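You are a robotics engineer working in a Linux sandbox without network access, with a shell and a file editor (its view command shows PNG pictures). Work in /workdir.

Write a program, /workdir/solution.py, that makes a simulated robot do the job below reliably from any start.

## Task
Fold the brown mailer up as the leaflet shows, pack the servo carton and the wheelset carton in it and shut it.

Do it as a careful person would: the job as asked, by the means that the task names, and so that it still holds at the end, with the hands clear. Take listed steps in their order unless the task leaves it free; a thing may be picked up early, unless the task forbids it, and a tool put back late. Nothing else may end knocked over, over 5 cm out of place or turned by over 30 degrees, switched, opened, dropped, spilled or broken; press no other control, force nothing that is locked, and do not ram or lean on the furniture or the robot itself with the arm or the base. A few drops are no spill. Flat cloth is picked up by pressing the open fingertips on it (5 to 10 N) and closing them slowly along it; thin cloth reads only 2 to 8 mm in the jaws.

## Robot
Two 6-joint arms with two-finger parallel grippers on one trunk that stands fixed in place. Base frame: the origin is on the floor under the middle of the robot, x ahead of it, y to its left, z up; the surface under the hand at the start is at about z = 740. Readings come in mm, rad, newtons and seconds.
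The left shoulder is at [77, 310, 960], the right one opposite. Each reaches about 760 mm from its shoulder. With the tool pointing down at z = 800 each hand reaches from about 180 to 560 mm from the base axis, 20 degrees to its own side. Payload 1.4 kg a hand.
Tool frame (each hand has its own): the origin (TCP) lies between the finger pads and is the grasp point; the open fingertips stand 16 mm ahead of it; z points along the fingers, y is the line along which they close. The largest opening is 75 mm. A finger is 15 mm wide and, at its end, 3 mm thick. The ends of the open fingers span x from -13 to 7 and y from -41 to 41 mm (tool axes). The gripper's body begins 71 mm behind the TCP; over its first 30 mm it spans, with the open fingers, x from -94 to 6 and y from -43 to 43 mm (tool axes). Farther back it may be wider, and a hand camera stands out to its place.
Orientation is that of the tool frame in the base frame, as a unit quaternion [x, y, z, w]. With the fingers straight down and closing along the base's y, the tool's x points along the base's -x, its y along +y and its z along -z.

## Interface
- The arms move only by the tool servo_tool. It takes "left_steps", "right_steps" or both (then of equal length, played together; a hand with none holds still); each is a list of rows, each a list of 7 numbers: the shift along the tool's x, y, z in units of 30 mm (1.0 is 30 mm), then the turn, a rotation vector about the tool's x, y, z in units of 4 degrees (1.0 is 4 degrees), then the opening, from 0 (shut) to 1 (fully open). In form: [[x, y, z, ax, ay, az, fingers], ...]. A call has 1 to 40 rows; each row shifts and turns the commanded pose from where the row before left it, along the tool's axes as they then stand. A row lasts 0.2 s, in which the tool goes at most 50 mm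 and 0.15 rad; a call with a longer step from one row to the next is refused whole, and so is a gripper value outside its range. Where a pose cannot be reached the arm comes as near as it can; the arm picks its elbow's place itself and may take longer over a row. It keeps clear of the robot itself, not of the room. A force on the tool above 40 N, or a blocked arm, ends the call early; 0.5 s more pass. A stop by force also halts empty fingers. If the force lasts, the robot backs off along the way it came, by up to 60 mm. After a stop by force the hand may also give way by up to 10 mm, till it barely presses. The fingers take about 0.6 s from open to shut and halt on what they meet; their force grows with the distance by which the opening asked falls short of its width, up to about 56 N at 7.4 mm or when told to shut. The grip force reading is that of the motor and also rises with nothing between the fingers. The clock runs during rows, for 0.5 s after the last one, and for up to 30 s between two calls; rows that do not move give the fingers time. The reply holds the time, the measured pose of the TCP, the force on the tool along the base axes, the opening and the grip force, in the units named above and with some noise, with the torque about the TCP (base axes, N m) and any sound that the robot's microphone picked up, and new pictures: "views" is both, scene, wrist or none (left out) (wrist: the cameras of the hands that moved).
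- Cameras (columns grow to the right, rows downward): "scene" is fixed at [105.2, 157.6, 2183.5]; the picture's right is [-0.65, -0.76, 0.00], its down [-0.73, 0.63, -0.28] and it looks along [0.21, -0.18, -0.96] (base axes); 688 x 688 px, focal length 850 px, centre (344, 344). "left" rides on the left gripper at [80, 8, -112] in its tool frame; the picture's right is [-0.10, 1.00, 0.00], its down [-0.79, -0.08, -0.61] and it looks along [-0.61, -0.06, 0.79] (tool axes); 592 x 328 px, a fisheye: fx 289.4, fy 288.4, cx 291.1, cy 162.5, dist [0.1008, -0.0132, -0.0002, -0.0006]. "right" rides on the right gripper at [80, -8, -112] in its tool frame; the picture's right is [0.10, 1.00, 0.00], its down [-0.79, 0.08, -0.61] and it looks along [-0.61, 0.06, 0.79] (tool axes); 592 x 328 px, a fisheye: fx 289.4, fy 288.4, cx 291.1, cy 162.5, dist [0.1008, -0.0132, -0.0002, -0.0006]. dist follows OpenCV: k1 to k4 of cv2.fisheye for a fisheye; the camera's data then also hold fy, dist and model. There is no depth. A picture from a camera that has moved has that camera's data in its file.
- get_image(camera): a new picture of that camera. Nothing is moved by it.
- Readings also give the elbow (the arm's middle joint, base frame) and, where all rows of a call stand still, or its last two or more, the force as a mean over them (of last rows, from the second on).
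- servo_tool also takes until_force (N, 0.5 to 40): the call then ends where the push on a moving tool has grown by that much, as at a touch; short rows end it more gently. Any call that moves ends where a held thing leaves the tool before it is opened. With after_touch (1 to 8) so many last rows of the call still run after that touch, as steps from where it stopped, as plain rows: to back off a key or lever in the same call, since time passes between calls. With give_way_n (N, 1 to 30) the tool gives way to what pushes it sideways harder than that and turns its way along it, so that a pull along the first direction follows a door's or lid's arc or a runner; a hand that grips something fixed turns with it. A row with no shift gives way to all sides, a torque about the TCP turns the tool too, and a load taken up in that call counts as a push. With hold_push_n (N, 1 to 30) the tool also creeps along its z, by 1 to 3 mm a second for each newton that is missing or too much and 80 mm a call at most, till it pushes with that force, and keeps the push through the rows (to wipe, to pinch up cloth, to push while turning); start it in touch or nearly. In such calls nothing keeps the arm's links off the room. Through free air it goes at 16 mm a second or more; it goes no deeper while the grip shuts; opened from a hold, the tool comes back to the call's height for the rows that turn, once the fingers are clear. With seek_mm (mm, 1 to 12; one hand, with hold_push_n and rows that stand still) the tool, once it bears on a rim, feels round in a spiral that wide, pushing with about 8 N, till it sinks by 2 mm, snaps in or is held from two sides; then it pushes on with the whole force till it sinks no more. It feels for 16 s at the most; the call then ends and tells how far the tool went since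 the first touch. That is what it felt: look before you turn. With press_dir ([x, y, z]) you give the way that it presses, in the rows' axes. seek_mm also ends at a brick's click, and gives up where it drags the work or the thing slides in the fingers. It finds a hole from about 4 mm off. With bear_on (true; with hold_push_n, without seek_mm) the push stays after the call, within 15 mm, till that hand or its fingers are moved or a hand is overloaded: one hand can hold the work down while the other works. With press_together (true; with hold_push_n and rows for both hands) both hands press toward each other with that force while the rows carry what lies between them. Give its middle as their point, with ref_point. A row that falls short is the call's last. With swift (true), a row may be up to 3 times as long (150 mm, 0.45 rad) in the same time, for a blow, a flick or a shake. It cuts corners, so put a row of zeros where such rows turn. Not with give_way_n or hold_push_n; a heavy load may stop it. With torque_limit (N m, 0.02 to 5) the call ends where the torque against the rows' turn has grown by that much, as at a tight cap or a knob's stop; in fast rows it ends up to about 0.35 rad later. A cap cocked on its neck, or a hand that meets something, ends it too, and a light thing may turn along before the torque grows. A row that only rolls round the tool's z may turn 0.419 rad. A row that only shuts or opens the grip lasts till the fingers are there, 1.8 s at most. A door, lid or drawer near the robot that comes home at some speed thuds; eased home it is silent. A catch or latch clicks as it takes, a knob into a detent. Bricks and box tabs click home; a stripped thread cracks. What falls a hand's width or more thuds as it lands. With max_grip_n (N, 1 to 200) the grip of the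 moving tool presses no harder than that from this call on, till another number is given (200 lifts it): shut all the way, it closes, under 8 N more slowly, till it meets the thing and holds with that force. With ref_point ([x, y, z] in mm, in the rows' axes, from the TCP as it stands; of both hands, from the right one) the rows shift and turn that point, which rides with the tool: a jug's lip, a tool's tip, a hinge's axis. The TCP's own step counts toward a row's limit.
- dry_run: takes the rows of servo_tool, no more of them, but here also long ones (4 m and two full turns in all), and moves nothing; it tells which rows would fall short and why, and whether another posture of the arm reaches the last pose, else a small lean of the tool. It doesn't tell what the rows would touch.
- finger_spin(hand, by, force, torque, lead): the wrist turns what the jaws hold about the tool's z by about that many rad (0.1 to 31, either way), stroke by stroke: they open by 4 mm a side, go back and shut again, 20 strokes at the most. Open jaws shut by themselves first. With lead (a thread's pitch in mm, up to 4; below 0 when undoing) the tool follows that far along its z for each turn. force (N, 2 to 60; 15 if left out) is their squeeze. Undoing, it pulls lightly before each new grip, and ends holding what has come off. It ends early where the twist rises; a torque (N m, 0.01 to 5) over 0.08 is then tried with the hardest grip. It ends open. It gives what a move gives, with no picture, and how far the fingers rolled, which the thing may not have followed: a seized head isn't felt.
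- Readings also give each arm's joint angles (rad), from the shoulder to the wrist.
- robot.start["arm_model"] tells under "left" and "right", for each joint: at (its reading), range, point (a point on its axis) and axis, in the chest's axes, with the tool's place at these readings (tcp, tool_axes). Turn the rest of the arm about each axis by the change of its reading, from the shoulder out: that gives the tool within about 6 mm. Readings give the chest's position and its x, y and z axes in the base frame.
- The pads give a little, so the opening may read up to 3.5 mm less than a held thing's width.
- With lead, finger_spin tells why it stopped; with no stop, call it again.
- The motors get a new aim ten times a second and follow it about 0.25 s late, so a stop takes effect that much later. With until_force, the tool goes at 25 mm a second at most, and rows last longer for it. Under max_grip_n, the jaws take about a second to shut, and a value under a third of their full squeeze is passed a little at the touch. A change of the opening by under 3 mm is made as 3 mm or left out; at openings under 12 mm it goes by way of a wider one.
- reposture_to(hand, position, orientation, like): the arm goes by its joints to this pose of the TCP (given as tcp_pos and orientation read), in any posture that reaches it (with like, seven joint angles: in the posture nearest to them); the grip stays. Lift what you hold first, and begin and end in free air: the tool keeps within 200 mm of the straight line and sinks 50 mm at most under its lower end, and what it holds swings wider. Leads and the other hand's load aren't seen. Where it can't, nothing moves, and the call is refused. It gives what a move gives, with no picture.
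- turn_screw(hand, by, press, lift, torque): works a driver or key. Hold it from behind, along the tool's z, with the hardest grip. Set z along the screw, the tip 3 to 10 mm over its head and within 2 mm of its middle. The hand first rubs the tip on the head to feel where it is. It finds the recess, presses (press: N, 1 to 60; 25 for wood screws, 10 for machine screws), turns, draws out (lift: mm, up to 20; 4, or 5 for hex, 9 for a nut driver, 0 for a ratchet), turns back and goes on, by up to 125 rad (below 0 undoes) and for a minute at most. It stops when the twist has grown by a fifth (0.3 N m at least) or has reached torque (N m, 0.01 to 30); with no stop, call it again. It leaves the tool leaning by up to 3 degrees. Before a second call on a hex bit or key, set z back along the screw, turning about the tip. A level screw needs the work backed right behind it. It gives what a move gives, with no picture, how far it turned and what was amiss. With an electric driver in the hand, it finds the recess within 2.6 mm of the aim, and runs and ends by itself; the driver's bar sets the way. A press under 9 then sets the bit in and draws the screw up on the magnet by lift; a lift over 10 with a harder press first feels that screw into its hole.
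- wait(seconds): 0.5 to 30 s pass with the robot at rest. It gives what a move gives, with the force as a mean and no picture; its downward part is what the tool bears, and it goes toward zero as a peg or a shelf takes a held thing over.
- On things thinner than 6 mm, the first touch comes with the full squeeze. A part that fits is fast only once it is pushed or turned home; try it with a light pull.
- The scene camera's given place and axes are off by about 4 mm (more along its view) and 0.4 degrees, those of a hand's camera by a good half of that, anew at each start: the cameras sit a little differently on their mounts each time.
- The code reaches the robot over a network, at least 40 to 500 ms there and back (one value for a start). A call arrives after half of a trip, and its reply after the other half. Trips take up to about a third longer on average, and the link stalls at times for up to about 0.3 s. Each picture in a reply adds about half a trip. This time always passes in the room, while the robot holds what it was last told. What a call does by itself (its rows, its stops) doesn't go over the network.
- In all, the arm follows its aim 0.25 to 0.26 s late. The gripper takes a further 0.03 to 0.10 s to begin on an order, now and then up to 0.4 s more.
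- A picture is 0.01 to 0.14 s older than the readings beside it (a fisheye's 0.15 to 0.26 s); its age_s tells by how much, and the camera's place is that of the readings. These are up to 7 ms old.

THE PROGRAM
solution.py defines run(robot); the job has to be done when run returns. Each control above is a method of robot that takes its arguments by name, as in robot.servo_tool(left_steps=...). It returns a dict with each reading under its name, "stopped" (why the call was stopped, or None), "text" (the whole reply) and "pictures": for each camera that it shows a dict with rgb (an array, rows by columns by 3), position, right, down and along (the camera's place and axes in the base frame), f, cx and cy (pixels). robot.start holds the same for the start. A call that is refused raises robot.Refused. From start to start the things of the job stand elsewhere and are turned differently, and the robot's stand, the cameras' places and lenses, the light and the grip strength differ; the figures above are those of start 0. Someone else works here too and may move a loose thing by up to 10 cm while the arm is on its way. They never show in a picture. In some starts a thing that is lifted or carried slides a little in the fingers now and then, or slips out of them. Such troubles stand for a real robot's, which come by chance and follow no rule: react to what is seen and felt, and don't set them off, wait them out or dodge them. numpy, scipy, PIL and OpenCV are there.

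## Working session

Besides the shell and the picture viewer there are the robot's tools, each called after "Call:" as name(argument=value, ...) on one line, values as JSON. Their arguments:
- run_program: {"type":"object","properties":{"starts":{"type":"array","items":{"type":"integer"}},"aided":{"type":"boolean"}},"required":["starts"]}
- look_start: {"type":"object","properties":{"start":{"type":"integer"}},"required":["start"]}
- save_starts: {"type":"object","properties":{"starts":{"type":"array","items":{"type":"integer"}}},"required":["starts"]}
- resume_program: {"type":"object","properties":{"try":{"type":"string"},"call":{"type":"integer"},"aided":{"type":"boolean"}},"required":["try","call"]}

Start 0 reads:
t: 0.0
left_tcp_pos: [275.0, 446.6, 993.3]
left_orientation: [-0.005, 1.0, 0.001, -0.009]
left_contact_force: [1.1, -0.3, -0.9]
left_torque: [0.0, -0.01, 0.02]
left_width: 75.1
left_grip_force: 0.0
left_joint angles: [-0.511, 0.11, 0.0, 1.658, 1.386, 1.581, -0.501]
left_elbow: [103.1, 324.0, 1222.1]
right_tcp_pos: [307.1, -545.0, 954.5]
right_orientation: [0.006, 1.0, -0.005, 0.004]
right_contact_force: [0.0, 0.1, -0.2]
right_torque: [0.02, 0.02, 0.02]
right_width: 75.1
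right_grip_force: 0.1
right_joint angles: [-0.698, 0.41, 0.0, 1.428, 1.29, 1.574, -0.688]
right_elbow: [156.0, -381.0, 1201.9]
chest position: [-0.0, -0.1, 959.8]
chest axes: [[1.0, -0.0002, 0.0], [0.0002, 1.0, 0.0], [0.0, 0.0, 1.0]]
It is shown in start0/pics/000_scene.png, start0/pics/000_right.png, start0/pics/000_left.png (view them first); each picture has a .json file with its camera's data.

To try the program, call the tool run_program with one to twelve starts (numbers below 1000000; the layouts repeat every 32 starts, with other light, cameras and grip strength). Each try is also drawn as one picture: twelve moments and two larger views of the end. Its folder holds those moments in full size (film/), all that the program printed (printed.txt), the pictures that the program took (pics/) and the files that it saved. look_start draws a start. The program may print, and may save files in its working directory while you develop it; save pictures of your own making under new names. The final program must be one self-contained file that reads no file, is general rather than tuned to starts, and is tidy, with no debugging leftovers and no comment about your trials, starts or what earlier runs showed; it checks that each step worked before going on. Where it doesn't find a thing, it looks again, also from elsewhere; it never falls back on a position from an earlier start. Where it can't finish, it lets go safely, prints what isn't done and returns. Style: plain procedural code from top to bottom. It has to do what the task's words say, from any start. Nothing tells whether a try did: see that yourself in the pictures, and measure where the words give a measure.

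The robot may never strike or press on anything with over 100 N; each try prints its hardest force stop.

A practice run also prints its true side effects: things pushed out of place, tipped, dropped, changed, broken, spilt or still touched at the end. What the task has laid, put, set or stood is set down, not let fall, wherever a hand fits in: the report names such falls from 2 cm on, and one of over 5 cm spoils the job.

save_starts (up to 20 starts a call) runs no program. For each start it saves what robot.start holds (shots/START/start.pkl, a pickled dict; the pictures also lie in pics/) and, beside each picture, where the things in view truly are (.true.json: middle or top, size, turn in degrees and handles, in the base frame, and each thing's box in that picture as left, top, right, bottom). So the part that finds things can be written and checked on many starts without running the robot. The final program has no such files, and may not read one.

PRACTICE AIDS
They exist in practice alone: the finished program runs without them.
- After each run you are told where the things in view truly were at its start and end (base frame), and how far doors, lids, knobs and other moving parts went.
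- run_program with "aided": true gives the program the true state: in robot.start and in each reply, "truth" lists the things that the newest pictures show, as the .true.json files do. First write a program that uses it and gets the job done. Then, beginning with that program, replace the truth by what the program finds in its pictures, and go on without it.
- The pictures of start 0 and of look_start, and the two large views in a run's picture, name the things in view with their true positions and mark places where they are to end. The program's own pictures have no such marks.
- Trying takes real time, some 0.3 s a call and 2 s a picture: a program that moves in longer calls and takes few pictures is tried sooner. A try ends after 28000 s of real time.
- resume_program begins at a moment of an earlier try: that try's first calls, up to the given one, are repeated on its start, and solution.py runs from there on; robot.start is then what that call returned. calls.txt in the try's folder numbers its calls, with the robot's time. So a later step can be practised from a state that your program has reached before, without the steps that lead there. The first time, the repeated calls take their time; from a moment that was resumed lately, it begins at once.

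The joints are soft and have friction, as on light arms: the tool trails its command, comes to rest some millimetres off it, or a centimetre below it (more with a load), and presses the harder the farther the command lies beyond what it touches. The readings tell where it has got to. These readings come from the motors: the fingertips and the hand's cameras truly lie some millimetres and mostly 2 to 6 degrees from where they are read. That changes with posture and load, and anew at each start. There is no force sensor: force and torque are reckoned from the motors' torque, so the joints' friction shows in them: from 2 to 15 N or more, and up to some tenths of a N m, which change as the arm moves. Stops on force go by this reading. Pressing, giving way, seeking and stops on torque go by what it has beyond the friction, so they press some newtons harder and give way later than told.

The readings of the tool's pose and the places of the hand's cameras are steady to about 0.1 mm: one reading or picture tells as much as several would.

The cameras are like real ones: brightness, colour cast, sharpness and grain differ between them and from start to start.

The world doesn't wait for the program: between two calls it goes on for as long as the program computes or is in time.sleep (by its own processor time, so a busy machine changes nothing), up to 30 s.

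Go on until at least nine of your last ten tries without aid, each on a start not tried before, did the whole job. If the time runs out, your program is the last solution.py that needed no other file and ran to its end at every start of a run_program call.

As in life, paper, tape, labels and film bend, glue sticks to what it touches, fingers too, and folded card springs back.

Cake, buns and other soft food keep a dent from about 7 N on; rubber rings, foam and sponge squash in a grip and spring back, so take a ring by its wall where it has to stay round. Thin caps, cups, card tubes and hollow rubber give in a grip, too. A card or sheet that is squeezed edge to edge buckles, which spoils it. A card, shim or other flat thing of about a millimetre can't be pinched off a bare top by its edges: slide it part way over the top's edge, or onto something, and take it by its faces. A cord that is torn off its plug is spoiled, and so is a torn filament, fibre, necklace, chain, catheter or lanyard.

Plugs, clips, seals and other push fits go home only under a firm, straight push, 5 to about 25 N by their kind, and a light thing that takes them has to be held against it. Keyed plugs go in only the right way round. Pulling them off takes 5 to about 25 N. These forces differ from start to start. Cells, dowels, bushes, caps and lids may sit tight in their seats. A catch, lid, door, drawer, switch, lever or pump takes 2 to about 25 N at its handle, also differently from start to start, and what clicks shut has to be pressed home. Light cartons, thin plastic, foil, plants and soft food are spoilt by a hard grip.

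```bash
cd /workdir; ls -laR . | head -50; cat start0/pics/*.json; nproc; free -g; python3 -c "import cv2, scipy, numpy; print(cv2.__version__, scipy.__version__, numpy.__version__)"; pip list 2>/dev/null
```

```text
.:
total 16
drwxr-xr-x  4 agent agent 4096 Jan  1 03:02 .
drwxr-xr-x 22 root  root  4096 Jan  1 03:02 ..
drwxr-xr-x  2 agent agent 4096 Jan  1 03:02 pics
drwxr-xr-x  3 agent agent 4096 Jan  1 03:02 start0

./pics:
total 8
drwxr-xr-x 2 agent agent 4096 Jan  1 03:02 .
drwxr-xr-x 4 agent agent 4096 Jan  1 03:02 ..

./start0:
total 12
drwxr-xr-x 3 agent agent 4096 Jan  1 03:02 .
drwxr-xr-x 4 agent agent 4096 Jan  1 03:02 ..
drwxr-xr-x 2 agent agent 4096 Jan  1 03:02 pics

./start0/pics:
total 1260
drwxr-xr-x 2 agent agent   4096 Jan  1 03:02 .
drwxr-xr-x 3 agent agent   4096 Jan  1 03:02 ..
-rw-r--r-- 1 agent agent    274 Jan  1  1970 000_left.json
-rw-r--r-- 1 agent agent 306619 Jan  1  1970 000_left.png
-rw-r--r-- 1 agent agent    272 Jan  1  1970 000_right.json
-rw-r--r-- 1 agent agent 287679 Jan  1  1970 000_right.png
-rw-r--r-- 1 agent agent    197 Jan  1  1970 000_scene.json
-rw-r--r-- 1 agent agent 669093 Jan  1  1970 000_scene.png
{"position": [197.3, 452.6, 1106.7], "right": [0.0886, 0.996, 0.0011], "down": [0.7976, -0.0716, 0.5989], "along": [0.5967, -0.0521, -0.8008], "f": 289.4, "cx": 291.1, "cy": 162.5, "fy": 288.4, "dist": [0.1008, -0.0132, -0.0002, -0.0006], "model": "fisheye", "age_s": 0.195}{"position": [226.1, -550.7, 1065.7], "right": [-0.0845, 0.9963, -0.011], "down": [0.7824, 0.0732, 0.6185], "along": [0.617, 0.0437, -0.7857], "f": 289.4, "cx": 291.1, "cy": 162.5, "fy": 288.4, "dist": [0.1008, -0.0132, -0.0002, -0.0006], "model": "fisheye", "age_s": 0.2}{"position": [105.2, 157.6, 2183.5], "right": [-0.6543, -0.7563, 0.0], "down": [-0.7257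, 0.6278, -0.2814], "along": [0.2128, -0.1841, -0.9596], "f": 850.3, "cx": 344.0, "cy": 344.0, "age_s": 0.116}2
               total        used        free      shared  buff/cache   available
Mem:               3           0           3           0           0           3
Swap:              0           0           0
4.12.0 1.16.1 2.3.5
```

View /workdir/start0/pics/000_scene.png

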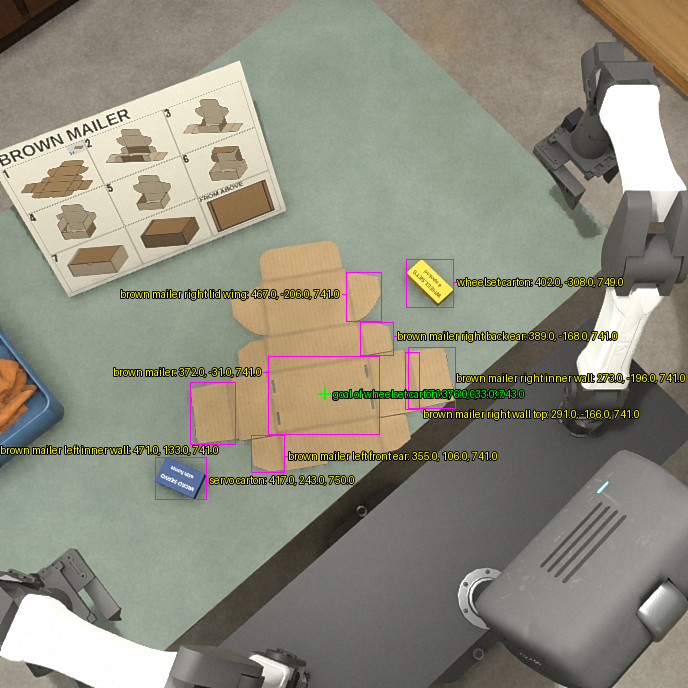

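View /workdir/start0/pics/000_right.png

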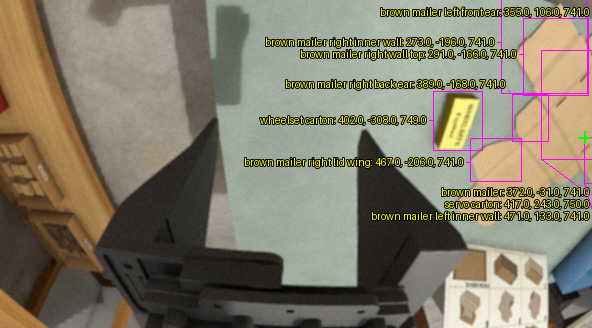

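View /workdir/start0/pics/000_left.png

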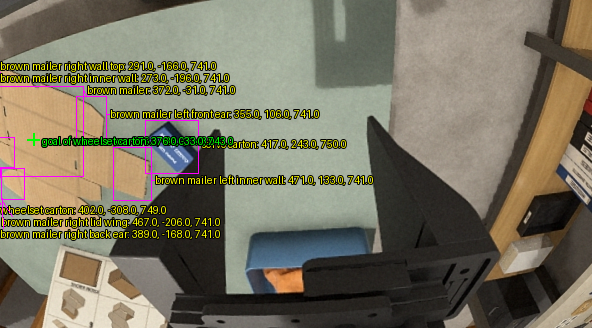

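Call:
save_starts(starts=[0,1,2,3,4,5,6,7,8,9,10,11,12,13,14,15])

```text
shots/0: start.pkl, pics/000_scene.true.json, pics/000_right.true.json, pics/000_left.true.json
shots/1: start.pkl, pics/000_scene.true.json, pics/000_right.true.json, pics/000_left.true.json
shots/2: start.pkl, pics/000_scene.true.json, pics/000_right.true.json, pics/000_left.true.json
shots/3: start.pkl, pics/000_scene.true.json, pics/000_right.true.json, pics/000_left.true.json
shots/4: start.pkl, pics/000_scene.true.json, pics/000_right.true.json, pics/000_left.true.json
shots/5: start.pkl, pics/000_scene.true.json, pics/000_right.true.json, pics/000_left.true.json
shots/6: start.pkl, pics/000_scene.true.json, pics/000_right.true.json, pics/000_left.true.json
shots/7: start.pkl, pics/000_scene.true.json, pics/000_right.true.json, pics/000_left.true.json
shots/8: start.pkl, pics/000_scene.true.json, pics/000_right.true.json, pics/000_left.true.json
shots/9: start.pkl, pics/000_scene.true.json, pics/000_right.true.json, pics/000_left.true.json
shots/10: start.pkl, pics/000_scene.true.json, pics/000_right.true.json, pics/000_left.true.json
shots/11: start.pkl, pics/000_scene.true.json, pics/000_right.true.json, pics/000_left.true.json
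shots/12: start.pkl, pics/000_scene.true.json, pics/000_right.true.json, pics/000_left.true.json
shots/13: start.pkl, pics/000_scene.true.json, pics/000_right.true.json, pics/000_left.true.json
shots/14: start.pkl, pics/000_scene.true.json, pics/000_right.true.json, pics/000_left.true.json
shots/15: start.pkl, pics/000_scene.true.json, pics/000_right.true.json, pics/000_left.true.json
```

Call:
save_starts(starts=[16,17,18,19,20,21,22,23,24,25,26,27,28,29,30,31])

```text
shots/16: start.pkl, pics/000_scene.true.json, pics/000_right.true.json, pics/000_left.true.json
shots/17: start.pkl, pics/000_scene.true.json, pics/000_right.true.json, pics/000_left.true.json
shots/18: start.pkl, pics/000_scene.true.json, pics/000_right.true.json, pics/000_left.true.json
shots/19: start.pkl, pics/000_scene.true.json, pics/000_right.true.json, pics/000_left.true.json
shots/20: start.pkl, pics/000_scene.true.json, pics/000_right.true.json, pics/000_left.true.json
shots/21: start.pkl, pics/000_scene.true.json, pics/000_right.true.json, pics/000_left.true.json
shots/22: start.pkl, pics/000_scene.true.json, pics/000_right.true.json, pics/000_left.true.json
shots/23: start.pkl, pics/000_scene.true.json, pics/000_right.true.json, pics/000_left.true.json
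shots/24: start.pkl, pics/000_scene.true.json, pics/000_right.true.json, pics/000_left.true.json
shots/25: start.pkl, pics/000_scene.true.json, pics/000_right.true.json, pics/000_left.true.json
shots/26: start.pkl, pics/000_scene.true.json, pics/000_right.true.json, pics/000_left.true.json
shots/27: start.pkl, pics/000_scene.true.json, pics/000_right.true.json, pics/000_left.true.json
shots/28: start.pkl, pics/000_scene.true.json, pics/000_right.true.json, pics/000_left.true.json
shots/29: start.pkl, pics/000_scene.true.json, pics/000_right.true.json, pics/000_left.true.json
shots/30: start.pkl, pics/000_scene.true.json, pics/000_right.true.json, pics/000_left.true.json
shots/31: start.pkl, pics/000_scene.true.json, pics/000_right.true.json, pics/000_left.true.json
```

```bash
cd /workdir; ls shots/0 shots/0/pics; cat shots/0/pics/000_scene.true.json; python3 -c "
import pickle
d=pickle.load(open('shots/0/start.pkl','rb'))
for k,v in d.items():
    if k=='pictures':
        for c,p in v.items(): print(c,{a:(b if a!='rgb' else b.shape) for a,b in p.items()})
    else: print(k,repr(v))
"
```

```text
shots/0:
pics
start.pkl

shots/0/pics:
000_left.json
000_left.png
000_left.true.json
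000_right.json
000_right.png
000_right.true.json
000_scene.json
000_scene.png
000_scene.true.json
{"time_s": 0.0, "things": [{"name": "brown mailer", "centre": [372.0, -31.0, 741.0], "size": [176.0, 108.0, 3.0], "yaw": -121.0, "tilt": 0, "foot_top_z": [740.0, 743.0], "box": [268, 356, 379, 434]}, {"name": "servo carton", "centre": [417.0, 243.0, 750.0], "size": [72.0, 44.0, 20.0], "yaw": 26.0, "tilt": 0, "foot_top_z": [740.0, 760.0], "box": [155, 457, 206, 499]}, {"name": "brown mailer inside", "top": [376.0, -33.0, 743.0], "size": [132.0, 81.0], "yaw": -121.0}, {"name": "wheelset carton", "centre": [402.0, -308.0, 749.0], "size": [80.0, 38.0, 19.0], "yaw": 2.0, "tilt": 0, "foot_top_z": [740.0, 759.0], "box": [406, 259, 453, 307]}, {"name": "brown mailer right inner wall", "centre": [273.0, -196.0, 741.0], "handles": [[261.0, -217.0, 741.0]], "moves": "turns", "axis": [-0.86, 0.52, 0.0], "pivot": [290.0, -168.0, 741.0], "now": 0.0, "shut_open": [90.0, 0.0], "box": [408, 347, 455, 408]}, {"name": "brown mailer right lid wing", "centre": [467.0, -206.0, 741.0], "handles": [[463.0, -232.0, 741.0]], "moves": "turns", "axis": [-0.86, 0.52, 0.0], "pivot": [478.0, -185.0, 741.0], "now": 0.0, "shut_open": [90.0, 0.0], "box": [346, 272, 381, 321]}, {"name": "brown mailer left front ear", "centre": [355.0, 106.0, 741.0], "handles": [[368.0, 119.0, 741.0]], "moves": "turns", "axis": [0.86, -0.52, 0.0], "pivot": [341.0, 87.0, 741.0], "now": -0.0, "shut_open": [90.0, 0.0], "box": [251, 435, 284, 472]}, {"name": "brown mailer right wall top", "centre": [291.0, -166.0, 741.0], "moves": "turns", "axis": [-0.86, 0.52, 0.0], "pivot": [293.0, -163.0, 741.0], "now": 0.0, "shut_open": [90.0, 0.0], "box": [405, 352, 419, 409]}, {"name": "brown mailer right back ear", "centre": [389.0, -168.0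, 741.0], "handles": [[376.0, -182.0, 741.0]], "moves": "turns", "axis": [-0.86, 0.52, 0.0], "pivot": [403.0, -149.0, 741.0], "now": 0.0, "shut_open": [90.0, 0.0], "box": [360, 322, 393, 355]}, {"name": "brown mailer left inner wall", "centre": [471.0, 133.0, 741.0], "handles": [[484.0, 154.0, 741.0]], "moves": "turns", "axis": [0.86, -0.52, 0.0], "pivot": [455.0, 106.0, 741.0], "now": 0.0, "shut_open": [90.0, 0.0], "box": [190, 382, 235, 444]}]}stopped None
text 't: 0.0\nleft_tcp_pos: [275.0, 446.6, 993.3]\nleft_orientation: [-0.005, 1.0, 0.001, -0.009]\nleft_contact_force: [1.1, -0.3, -0.9]\nleft_torque: [0.0, -0.01, 0.02]\nleft_width: 75.1\nleft_grip_force: 0.0\nleft_joint angles: [-0.511, 0.11, 0.0, 1.658, 1.386, 1.581, -0.501]\nleft_elbow: [103.1, 324.0, 1222.1]\nright_tcp_pos: [307.1, -545.0, 954.5]\nright_orientation: [0.006, 1.0, -0.005, 0.004]\nright_contact_force: [0.0, 0.1, -0.2]\nright_torque: [0.02, 0.02, 0.02]\nright_width: 75.1\nright_grip_force: 0.1\nright_joint angles: [-0.698, 0.41, 0.0, 1.428, 1.29, 1.574, -0.688]\nright_elbow: [156.0, -381.0, 1201.9]\nchest position: [-0.0, -0.1, 959.8]\nchest axes: [[1.0, -0.0002, 0.0], [0.0002, 1.0, 0.0], [0.0, 0.0, 1.0]]'
t 0.0
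left_tcp_pos [275.0, 446.6, 993.3]
left_orientation [-0.005, 1.0, 0.001, -0.009]
left_contact_force [1.1, -0.3, -0.9]
left_torque [0.0, -0.01, 0.02]
left_width 75.1
left_grip_force 0.0
left_joint angles [-0.511, 0.11, 0.0, 1.658, 1.386, 1.581, -0.501]
left_elbow [103.1, 324.0, 1222.1]
right_tcp_pos [307.1, -545.0, 954.5]
right_orientation [0.006, 1.0, -0.005, 0.004]
right_contact_force [0.0, 0.1, -0.2]
right_torque [0.02, 0.02, 0.02]
right_width 75.1
right_grip_force 0.1
right_joint angles [-0.698, 0.41, 0.0, 1.428, 1.29, 1.574, -0.688]
right_elbow [156.0, -381.0, 1201.9]
chest position [-0.0, -0.1, 959.8]
chest axes [[1.0, -0.0002, 0.0], [0.0002, 1.0, 0.0], [0.0, 0.0, 1.0]]
scene {'position': array([ 105.2,  157.6, 2183.5]), 'right': array([-0.6543, -0.7563,  0.    ]), 'down': array([-0.7257,  0.6278, -0.2814]), 'along': array([ 0.2128, -0.1841, -0.9596]), 'f': 850.3, 'cx': 344.0, 'cy': 344.0, 'age_s': 0.116, 'rgb': (688, 688, 3)}
right {'position': array([ 226.1, -550.7, 1065.7]), 'right': array([-0.0845,  0.9963, -0.011 ]), 'down': array([0.7824, 0.0732, 0.6185]), 'along': array([ 0.617 ,  0.0437, -0.7857]), 'f': 289.4, 'cx': 291.1, 'cy': 162.5, 'fy': 288.4, 'dist': array([ 0.1008, -0.0132, -0.0002, -0.0006]), 'model': 'fisheye', 'age_s': 0.2, 'rgb': (328, 592, 3)}
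left {'position': array([ 197.3,  452.6, 1106.7]), 'right': array([0.0886, 0.996 , 0.0011]), 'down': array([ 0.7976, -0.0716,  0.5989]), 'along': array([ 0.5967, -0.0521, -0.8008]), 'f': 289.4, 'cx': 291.1, 'cy': 162.5, 'fy': 288.4, 'dist': array([ 0.1008, -0.0132, -0.0002, -0.0006]), 'model': 'fisheye', 'age_s': 0.195, 'rgb': (328, 592, 3)}
arm_model {'left': {'at': [-0.51121, 0.11048, 0.0, 1.65894, 1.38579, 1.58074, -0.50021], 'range': [[-2.58309, 3.01942], [-1.53589, 2.05949], [0.0, 0.0], [0.03491, 3.05433], [-1.53589, 1.53589], [0.03491, 3.10669], [-2.05949, 2.05949]], 'point': [[60.0, 300.0, -40.9], [77.5, 309.8, 0.0], [77.5, 309.8, 0.0], [102.8, 324.0, 262.4], [322.6, 447.3, 272.9], [356.2, 466.1, 198.4], [321.2, 446.9, 163.6]], 'axis': [[0.0, 0.0, -1.0], [-0.4892, 0.8722, 0.0], [0.0, 0.0, 0.0], [-0.4892, 0.8722, 0.0], [-0.4892, 0.8722, 0.0], [0.8721, 0.4891, -0.0136], [0.0167, -0.002, 0.9999]], 'slides': [False, False, False, False, False, False, False], 'tcp': [275.0, 446.7, 33.4], 'tool_axes': [[-0.9998, -0.0109, 0.0167], [-0.0109, 0.9999, 0.0022], [-0.0167, 0.002, -0.9999]]}, 'right': {'at': [-0.69883, 0.41103, 0.0, 1.42733, 1.2898, 1.57359, -0.68766], 'range': [[-2.58309, 3.01942], [-1.53589, 2.05949], [0.0, 0.0], [0.03491, 3.05433], [-1.53589, 1.53589], [0.03491, 3.10669], [-2.05949, 2.05949]], 'point': [[60.0, -300.0, -40.9], [75.3, -312.8, 0.0], [75.3, -312.8, 0.0], [156.1, -380.7, 242.0], [349.1, -542.9, 235.1], [380.1, -569.0, 161.7], [350.2, -544.0, 125.8]], 'axis': [[0.0, 0.0, 1.0], [0.6433, 0.7656, 0.0], [0.0, 0.0, 0.0], [0.6433, 0.7656, 0.0], [0.6433, 0.7656, 0.0], [-0.7655, 0.6433, -0.0135], [0.0085, -0.0108, -0.9999]], 'slides': [False, False, False, False, False, False, False], 'tcp': [307.3, -544.9, -5.5], 'tool_axes': [[-0.9999, 0.0112, -0.0086],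 [0.0113, 0.9999, -0.0108], [0.0085, -0.0108, -0.9999]]}}
```

View /workdir/shots/0/pics/000_scene.png

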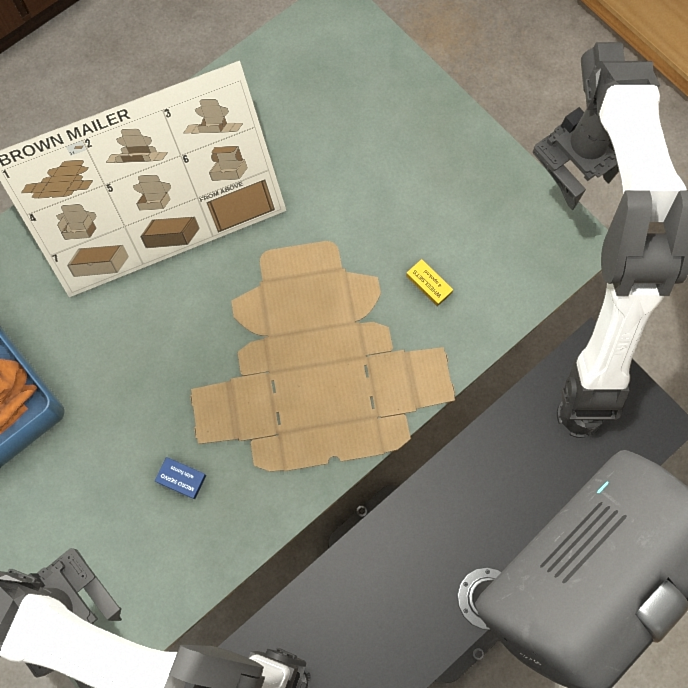

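```bash
cd /workdir; mkdir -p v; python3 -c "
import cv2
im=cv2.imread('shots/0/pics/000_scene.png')
cv2.imwrite('v/a.png',cv2.resize(im[50:310,0:300],None,fx=4,fy=4,interpolation=cv2.INTER_CUBIC))
cv2.imwrite('v/b.png',cv2.resize(im[230:490,180:470],None,fx=4,fy=4,interpolation=cv2.INTER_CUBIC))
import numpy as np
ims=[cv2.resize(cv2.imread(f'shots/{i}/pics/000_scene.png'),(400,400),interpolation=cv2.INTER_AREA) for i in range(32)]
for k in range(2):
    cv2.imwrite(f'v/m{k}.png',np.vstack([np.hstack(ims[k*16+r*4:k*16+r*4+4]) for r in range(4)]))
"
python3 - <<'E'
import json,pickle
for i in range(32):
    t=json.load(open(f'/workdir/shots/{i}/pics/000_scene.true.json'))['things']
    d=pickle.load(open(f'/workdir/shots/{i}/start.pkl','rb'))
    print(i,[ (x['name'],x['centre'],x['size'],x['yaw']) for x in t if 'size' in x and 'centre' in x], d['chest position'], d['pictures']['scene']['position'])
E
```

```text
0 [('brown mailer', [372.0, -31.0, 741.0], [176.0, 108.0, 3.0], -121.0), ('servo carton', [417.0, 243.0, 750.0], [72.0, 44.0, 20.0], 26.0), ('wheelset carton', [402.0, -308.0, 749.0], [80.0, 38.0, 19.0], 2.0)] [-0.0, -0.1, 959.8] [ 105.2  157.6 2183.5]
1 [('brown mailer', [382.0, -14.0, 741.0], [176.0, 108.0, 3.0], -117.0), ('servo carton', [351.0, 222.0, 750.0], [72.0, 44.0, 20.0], -100.0), ('wheelset carton', [403.0, -405.0, 749.0], [80.0, 38.0, 19.0], 73.0)] [0.0, 0.0, 960.1] [ 266.8 -194.  1784.2]
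2 [('brown mailer', [355.0, 48.0, 741.0], [176.0, 108.0, 3.0], -126.0), ('servo carton', [379.0, 344.0, 750.0], [72.0, 44.0, 20.0], -70.0), ('wheelset carton', [441.0, -266.0, 749.0], [80.0, 38.0, 19.0], 87.0)] [-0.1, -0.1, 960.2] [ 307.7  -26.5 1820.6]
3 [('brown mailer', [495.0, 23.0, 741.0], [176.0, 108.0, 3.0], -131.0), ('servo carton', [496.0, 303.0, 750.0], [72.0, 44.0, 20.0], -28.0), ('wheelset carton', [497.0, -322.0, 749.0], [80.0, 38.0, 19.0], -42.0)] [-0.1, 0.0, 960.0] [ 343.   -22.8 1788.8]
4 [('brown mailer', [435.0, 85.0, 741.0], [176.0, 108.0, 3.0], -124.0), ('servo carton', [439.0, 381.0, 750.0], [72.0, 44.0, 20.0], 51.0), ('wheelset carton', [496.0, -269.0, 749.0], [80.0, 38.0, 19.0], 154.0)] [0.1, 0.1, 960.0] [ 155.8 -133.8 1834.6]
5 [('brown mailer', [356.0, 49.0, 741.0], [176.0, 108.0, 3.0], -51.0), ('servo carton', [370.0, 325.0, 750.0], [72.0, 44.0, 20.0], -139.0), ('wheelset carton', [469.0, -277.0, 749.0], [80.0, 38.0, 19.0], -78.0)] [0.1, 0.1, 959.8] [  82.   -92.4 1737.7]
6 [('brown mailer', [398.0, -159.0, 741.0], [176.0, 108.0, 3.0], -86.0), ('servo carton', [473.0, 222.0, 750.0], [72.0, 44.0, 20.0], -18.0), ('wheelset carton', [434.0, -493.0, 749.0], [80.0, 38.0, 19.0], -25.0)] [-0.0, -0.0, 960.0] [ 399.8 -510.6 1802.3]
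7 [('brown mailer', [481.0, -68.0, 741.0], [176.0, 108.0, 3.0], -136.0), ('servo carton', [471.0, 208.0, 750.0], [72.0, 44.0, 20.0], 70.0), ('wheelset carton', [485.0, -438.0, 749.0], [80.0, 38.0, 19.0], 83.0)] [0.2, -0.0, 960.0] [ 360.3  218.4 1758.8]
8 [('brown mailer', [328.0, 41.0, 741.0], [176.0, 108.0, 3.0], -109.0), ('servo carton', [371.0, 369.0, 750.0], [72.0, 44.0, 20.0], 50.0), ('wheelset carton', [352.0, -263.0, 749.0], [80.0, 38.0, 19.0], 20.0)] [-0.0, 0.1, 960.1] [ 184.3 -652.3 1462.3]
9 [('brown mailer', [364.0, -66.0, 741.0], [176.0, 108.0, 3.0], -133.0), ('servo carton', [371.0, 270.0, 750.0], [72.0, 44.0, 20.0], -106.0), ('wheelset carton', [403.0, -418.0, 749.0], [80.0, 38.0, 19.0], 85.0)] [0.0, -0.2, 960.2] [ 282.4 -209.4 1813.7]
10 [('brown mailer', [396.0, -86.0, 741.0], [176.0, 108.0, 3.0], -64.0), ('servo carton', [446.0, 223.0, 750.0], [72.0, 44.0, 20.0], -5.0), ('wheelset carton', [441.0, -359.0, 749.0], [80.0, 38.0, 19.0], 142.0)] [-0.0, -0.0, 959.9] [ 277.  -256.9 1756. ]
11 [('brown mailer', [433.0, -39.0, 741.0], [176.0, 108.0, 3.0], -14.0), ('servo carton', [476.0, 360.0, 750.0], [72.0, 44.0, 20.0], 80.0), ('wheelset carton', [469.0, -250.0, 749.0], [80.0, 38.0, 19.0], -152.0)] [0.1, -0.0, 959.8] [ 387.5 -348.2 1801.7]
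12 [('brown mailer', [447.0, -134.0, 741.0], [176.0, 108.0, 3.0], -71.0), ('servo carton', [408.0, 255.0, 750.0], [72.0, 44.0, 20.0], 43.0), ('wheelset carton', [438.0, -392.0, 749.0], [80.0, 38.0, 19.0], 144.0)] [0.1, -0.1, 960.2] [ 238.8 -227.7 1805.9]
13 [('brown mailer', [443.0, -55.0, 741.0], [176.0, 108.0, 3.0], 119.0), ('servo carton', [435.0, 250.0, 750.0], [72.0, 44.0, 20.0], 133.0), ('wheelset carton', [513.0, -416.0, 749.0], [80.0, 38.0, 19.0], -15.0)] [-0.1, -0.1, 960.0] [ 389.4  247.8 1774.1]
14 [('brown mailer', [409.0, -73.0, 741.0], [176.0, 108.0, 3.0], -67.0), ('servo carton', [427.0, 277.0, 750.0], [72.0, 44.0, 20.0], -175.0), ('wheelset carton', [406.0, -415.0, 749.0], [80.0, 38.0, 19.0], -91.0)] [0.1, -0.1, 960.3] [ 266.3 -150.7 1910.7]
15 [('brown mailer', [466.0, -48.0, 741.0], [176.0, 108.0, 3.0], -102.0), ('servo carton', [497.0, 254.0, 750.0], [72.0, 44.0, 20.0], 159.0), ('wheelset carton', [537.0, -374.0, 749.0], [80.0, 38.0, 19.0], 172.0)] [0.0, -0.0, 960.1] [ 330.8 -425.2 1760.8]
16 [('brown mailer', [442.0, 102.0, 741.0], [176.0, 108.0, 3.0], -66.0), ('servo carton', [467.0, 382.0, 750.0], [72.0, 44.0, 20.0], 46.0), ('wheelset carton', [400.0, -220.0, 749.0], [80.0, 38.0, 19.0], -111.0)] [-0.1, -0.1, 960.1] [ 329.8  166.6 1818.8]
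17 [('brown mailer', [456.0, -42.0, 741.0], [176.0, 108.0, 3.0], -73.0), ('servo carton', [500.0, 311.0, 750.0], [72.0, 44.0, 20.0], 66.0), ('wheelset carton', [540.0, -382.0, 749.0], [80.0, 38.0, 19.0], -116.0)] [0.1, 0.1, 960.0] [ 385.7  -70.6 1851.7]
18 [('brown mailer', [473.0, -92.0, 741.0], [176.0, 108.0, 3.0], -16.0), ('servo carton', [474.0, 339.0, 750.0], [72.0, 44.0, 20.0], -72.0), ('wheelset carton', [429.0, -286.0, 749.0], [80.0, 38.0, 19.0], -13.0)] [-0.1, -0.1, 960.1] [  153.5 -1240.7  1925.5]
19 [('brown mailer', [381.0, -13.0, 741.0], [176.0, 108.0, 3.0], -42.0), ('servo carton', [386.0, 301.0, 750.0], [72.0, 44.0, 20.0], -83.0), ('wheelset carton', [376.0, -370.0, 749.0], [80.0, 38.0, 19.0], -119.0)] [0.1, 0.0, 960.1] [   7.9 -285.  2106. ]
20 [('brown mailer', [487.0, -42.0, 741.0], [176.0, 108.0, 3.0], -121.0), ('servo carton', [502.0, 379.0, 750.0], [72.0, 44.0, 20.0], 14.0), ('wheelset carton', [507.0, -329.0, 749.0], [80.0, 38.0, 19.0], 160.0)] [0.1, -0.1, 960.1] [ 248.1  -15.  1891.3]
21 [('brown mailer', [475.0, -112.0, 741.0], [176.0, 108.0, 3.0], 19.0), ('servo carton', [486.0, 265.0, 750.0], [72.0, 44.0, 20.0], 43.0), ('wheelset carton', [519.0, -386.0, 749.0], [80.0, 38.0, 19.0], -109.0)] [-0.0, 0.0, 960.0] [  171.6 -1199.2  2080.3]
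22 [('brown mailer', [431.0, -123.0, 741.0], [176.0, 108.0, 3.0], -113.0), ('servo carton', [489.0, 290.0, 750.0], [72.0, 44.0, 20.0], -54.0), ('wheelset carton', [483.0, -357.0, 749.0], [80.0, 38.0, 19.0], -22.0)] [0.0, 0.0, 960.0] [   3.4  -59.6 2125.5]
23 [('brown mailer', [453.0, -95.0, 741.0], [176.0, 108.0, 3.0], -56.0), ('servo carton', [505.0, 189.0, 750.0], [72.0, 44.0, 20.0], -114.0), ('wheelset carton', [444.0, -339.0, 749.0], [80.0, 38.0, 19.0], 102.0)] [0.0, 0.0, 960.0] [ 113.8   79.8 1838.3]
24 [('brown mailer', [423.0, -75.0, 741.0], [176.0, 108.0, 3.0], -52.0), ('servo carton', [387.0, 283.0, 750.0], [72.0, 44.0, 20.0], 9.0), ('wheelset carton', [434.0, -384.0, 749.0], [80.0, 38.0, 19.0], -164.0)] [0.0, -0.1, 960.0] [ -32.9 -122.3 2064.6]
25 [('brown mailer', [462.0, -204.0, 741.0], [176.0, 108.0, 3.0], -121.0), ('servo carton', [500.0, 124.0, 750.0], [72.0, 44.0, 20.0], -105.0), ('wheelset carton', [443.0, -469.0, 749.0], [80.0, 38.0, 19.0], 156.0)] [0.0, 0.1, 960.0] [ 284.8 -290.3 1897.5]
26 [('brown mailer', [351.0, -41.0, 741.0], [176.0, 108.0, 3.0], -69.0), ('servo carton', [402.0, 352.0, 750.0], [72.0, 44.0, 20.0], -18.0), ('wheelset carton', [425.0, -347.0, 749.0], [80.0, 38.0, 19.0], 103.0)] [-0.1, -0.1, 960.0] [ 328.2 -728.1 1469.1]
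27 [('brown mailer', [379.0, 42.0, 741.0], [176.0, 108.0, 3.0], -127.0), ('servo carton', [406.0, 344.0, 750.0], [72.0, 44.0, 20.0], -10.0), ('wheelset carton', [407.0, -269.0, 749.0], [80.0, 38.0, 19.0], 31.0)] [-0.2, -0.1, 960.1] [ 192.9 -102.1 1779.5]
28 [('brown mailer', [416.0, 42.0, 741.0], [176.0, 108.0, 3.0], -117.0), ('servo carton', [476.0, 350.0, 750.0], [72.0, 44.0, 20.0], -53.0), ('wheelset carton', [466.0, -245.0, 749.0], [80.0, 38.0, 19.0], 56.0)] [-0.0, -0.0, 959.9] [ 338.3 -275.1 1727. ]
29 [('brown mailer', [346.0, 86.0, 741.0], [176.0, 108.0, 3.0], -59.0), ('servo carton', [350.0, 422.0, 750.0], [72.0, 44.0, 20.0], 166.0), ('wheelset carton', [372.0, -293.0, 749.0], [80.0, 38.0, 19.0], -167.0)] [-0.2, 0.1, 960.0] [ 227.7   96.8 1868.4]
30 [('brown mailer', [427.0, -74.0, 741.0], [176.0, 108.0, 3.0], -114.0), ('servo carton', [473.0, 327.0, 750.0], [72.0, 44.0, 20.0], 29.0), ('wheelset carton', [499.0, -349.0, 749.0], [80.0, 38.0, 19.0], -143.0)] [-0.1, 0.1, 960.1] [ 340.8 -296.2 1831.7]
31 [('brown mailer', [401.0, 11.0, 741.0], [176.0, 108.0, 3.0], -60.0), ('servo carton', [390.0, 382.0, 750.0], [72.0, 44.0, 20.0], -119.0), ('wheelset carton', [397.0, -264.0, 749.0], [80.0, 38.0, 19.0], -150.0)] [-0.1, -0.0, 960.0] [  62.7 -150.  2126.4]
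```

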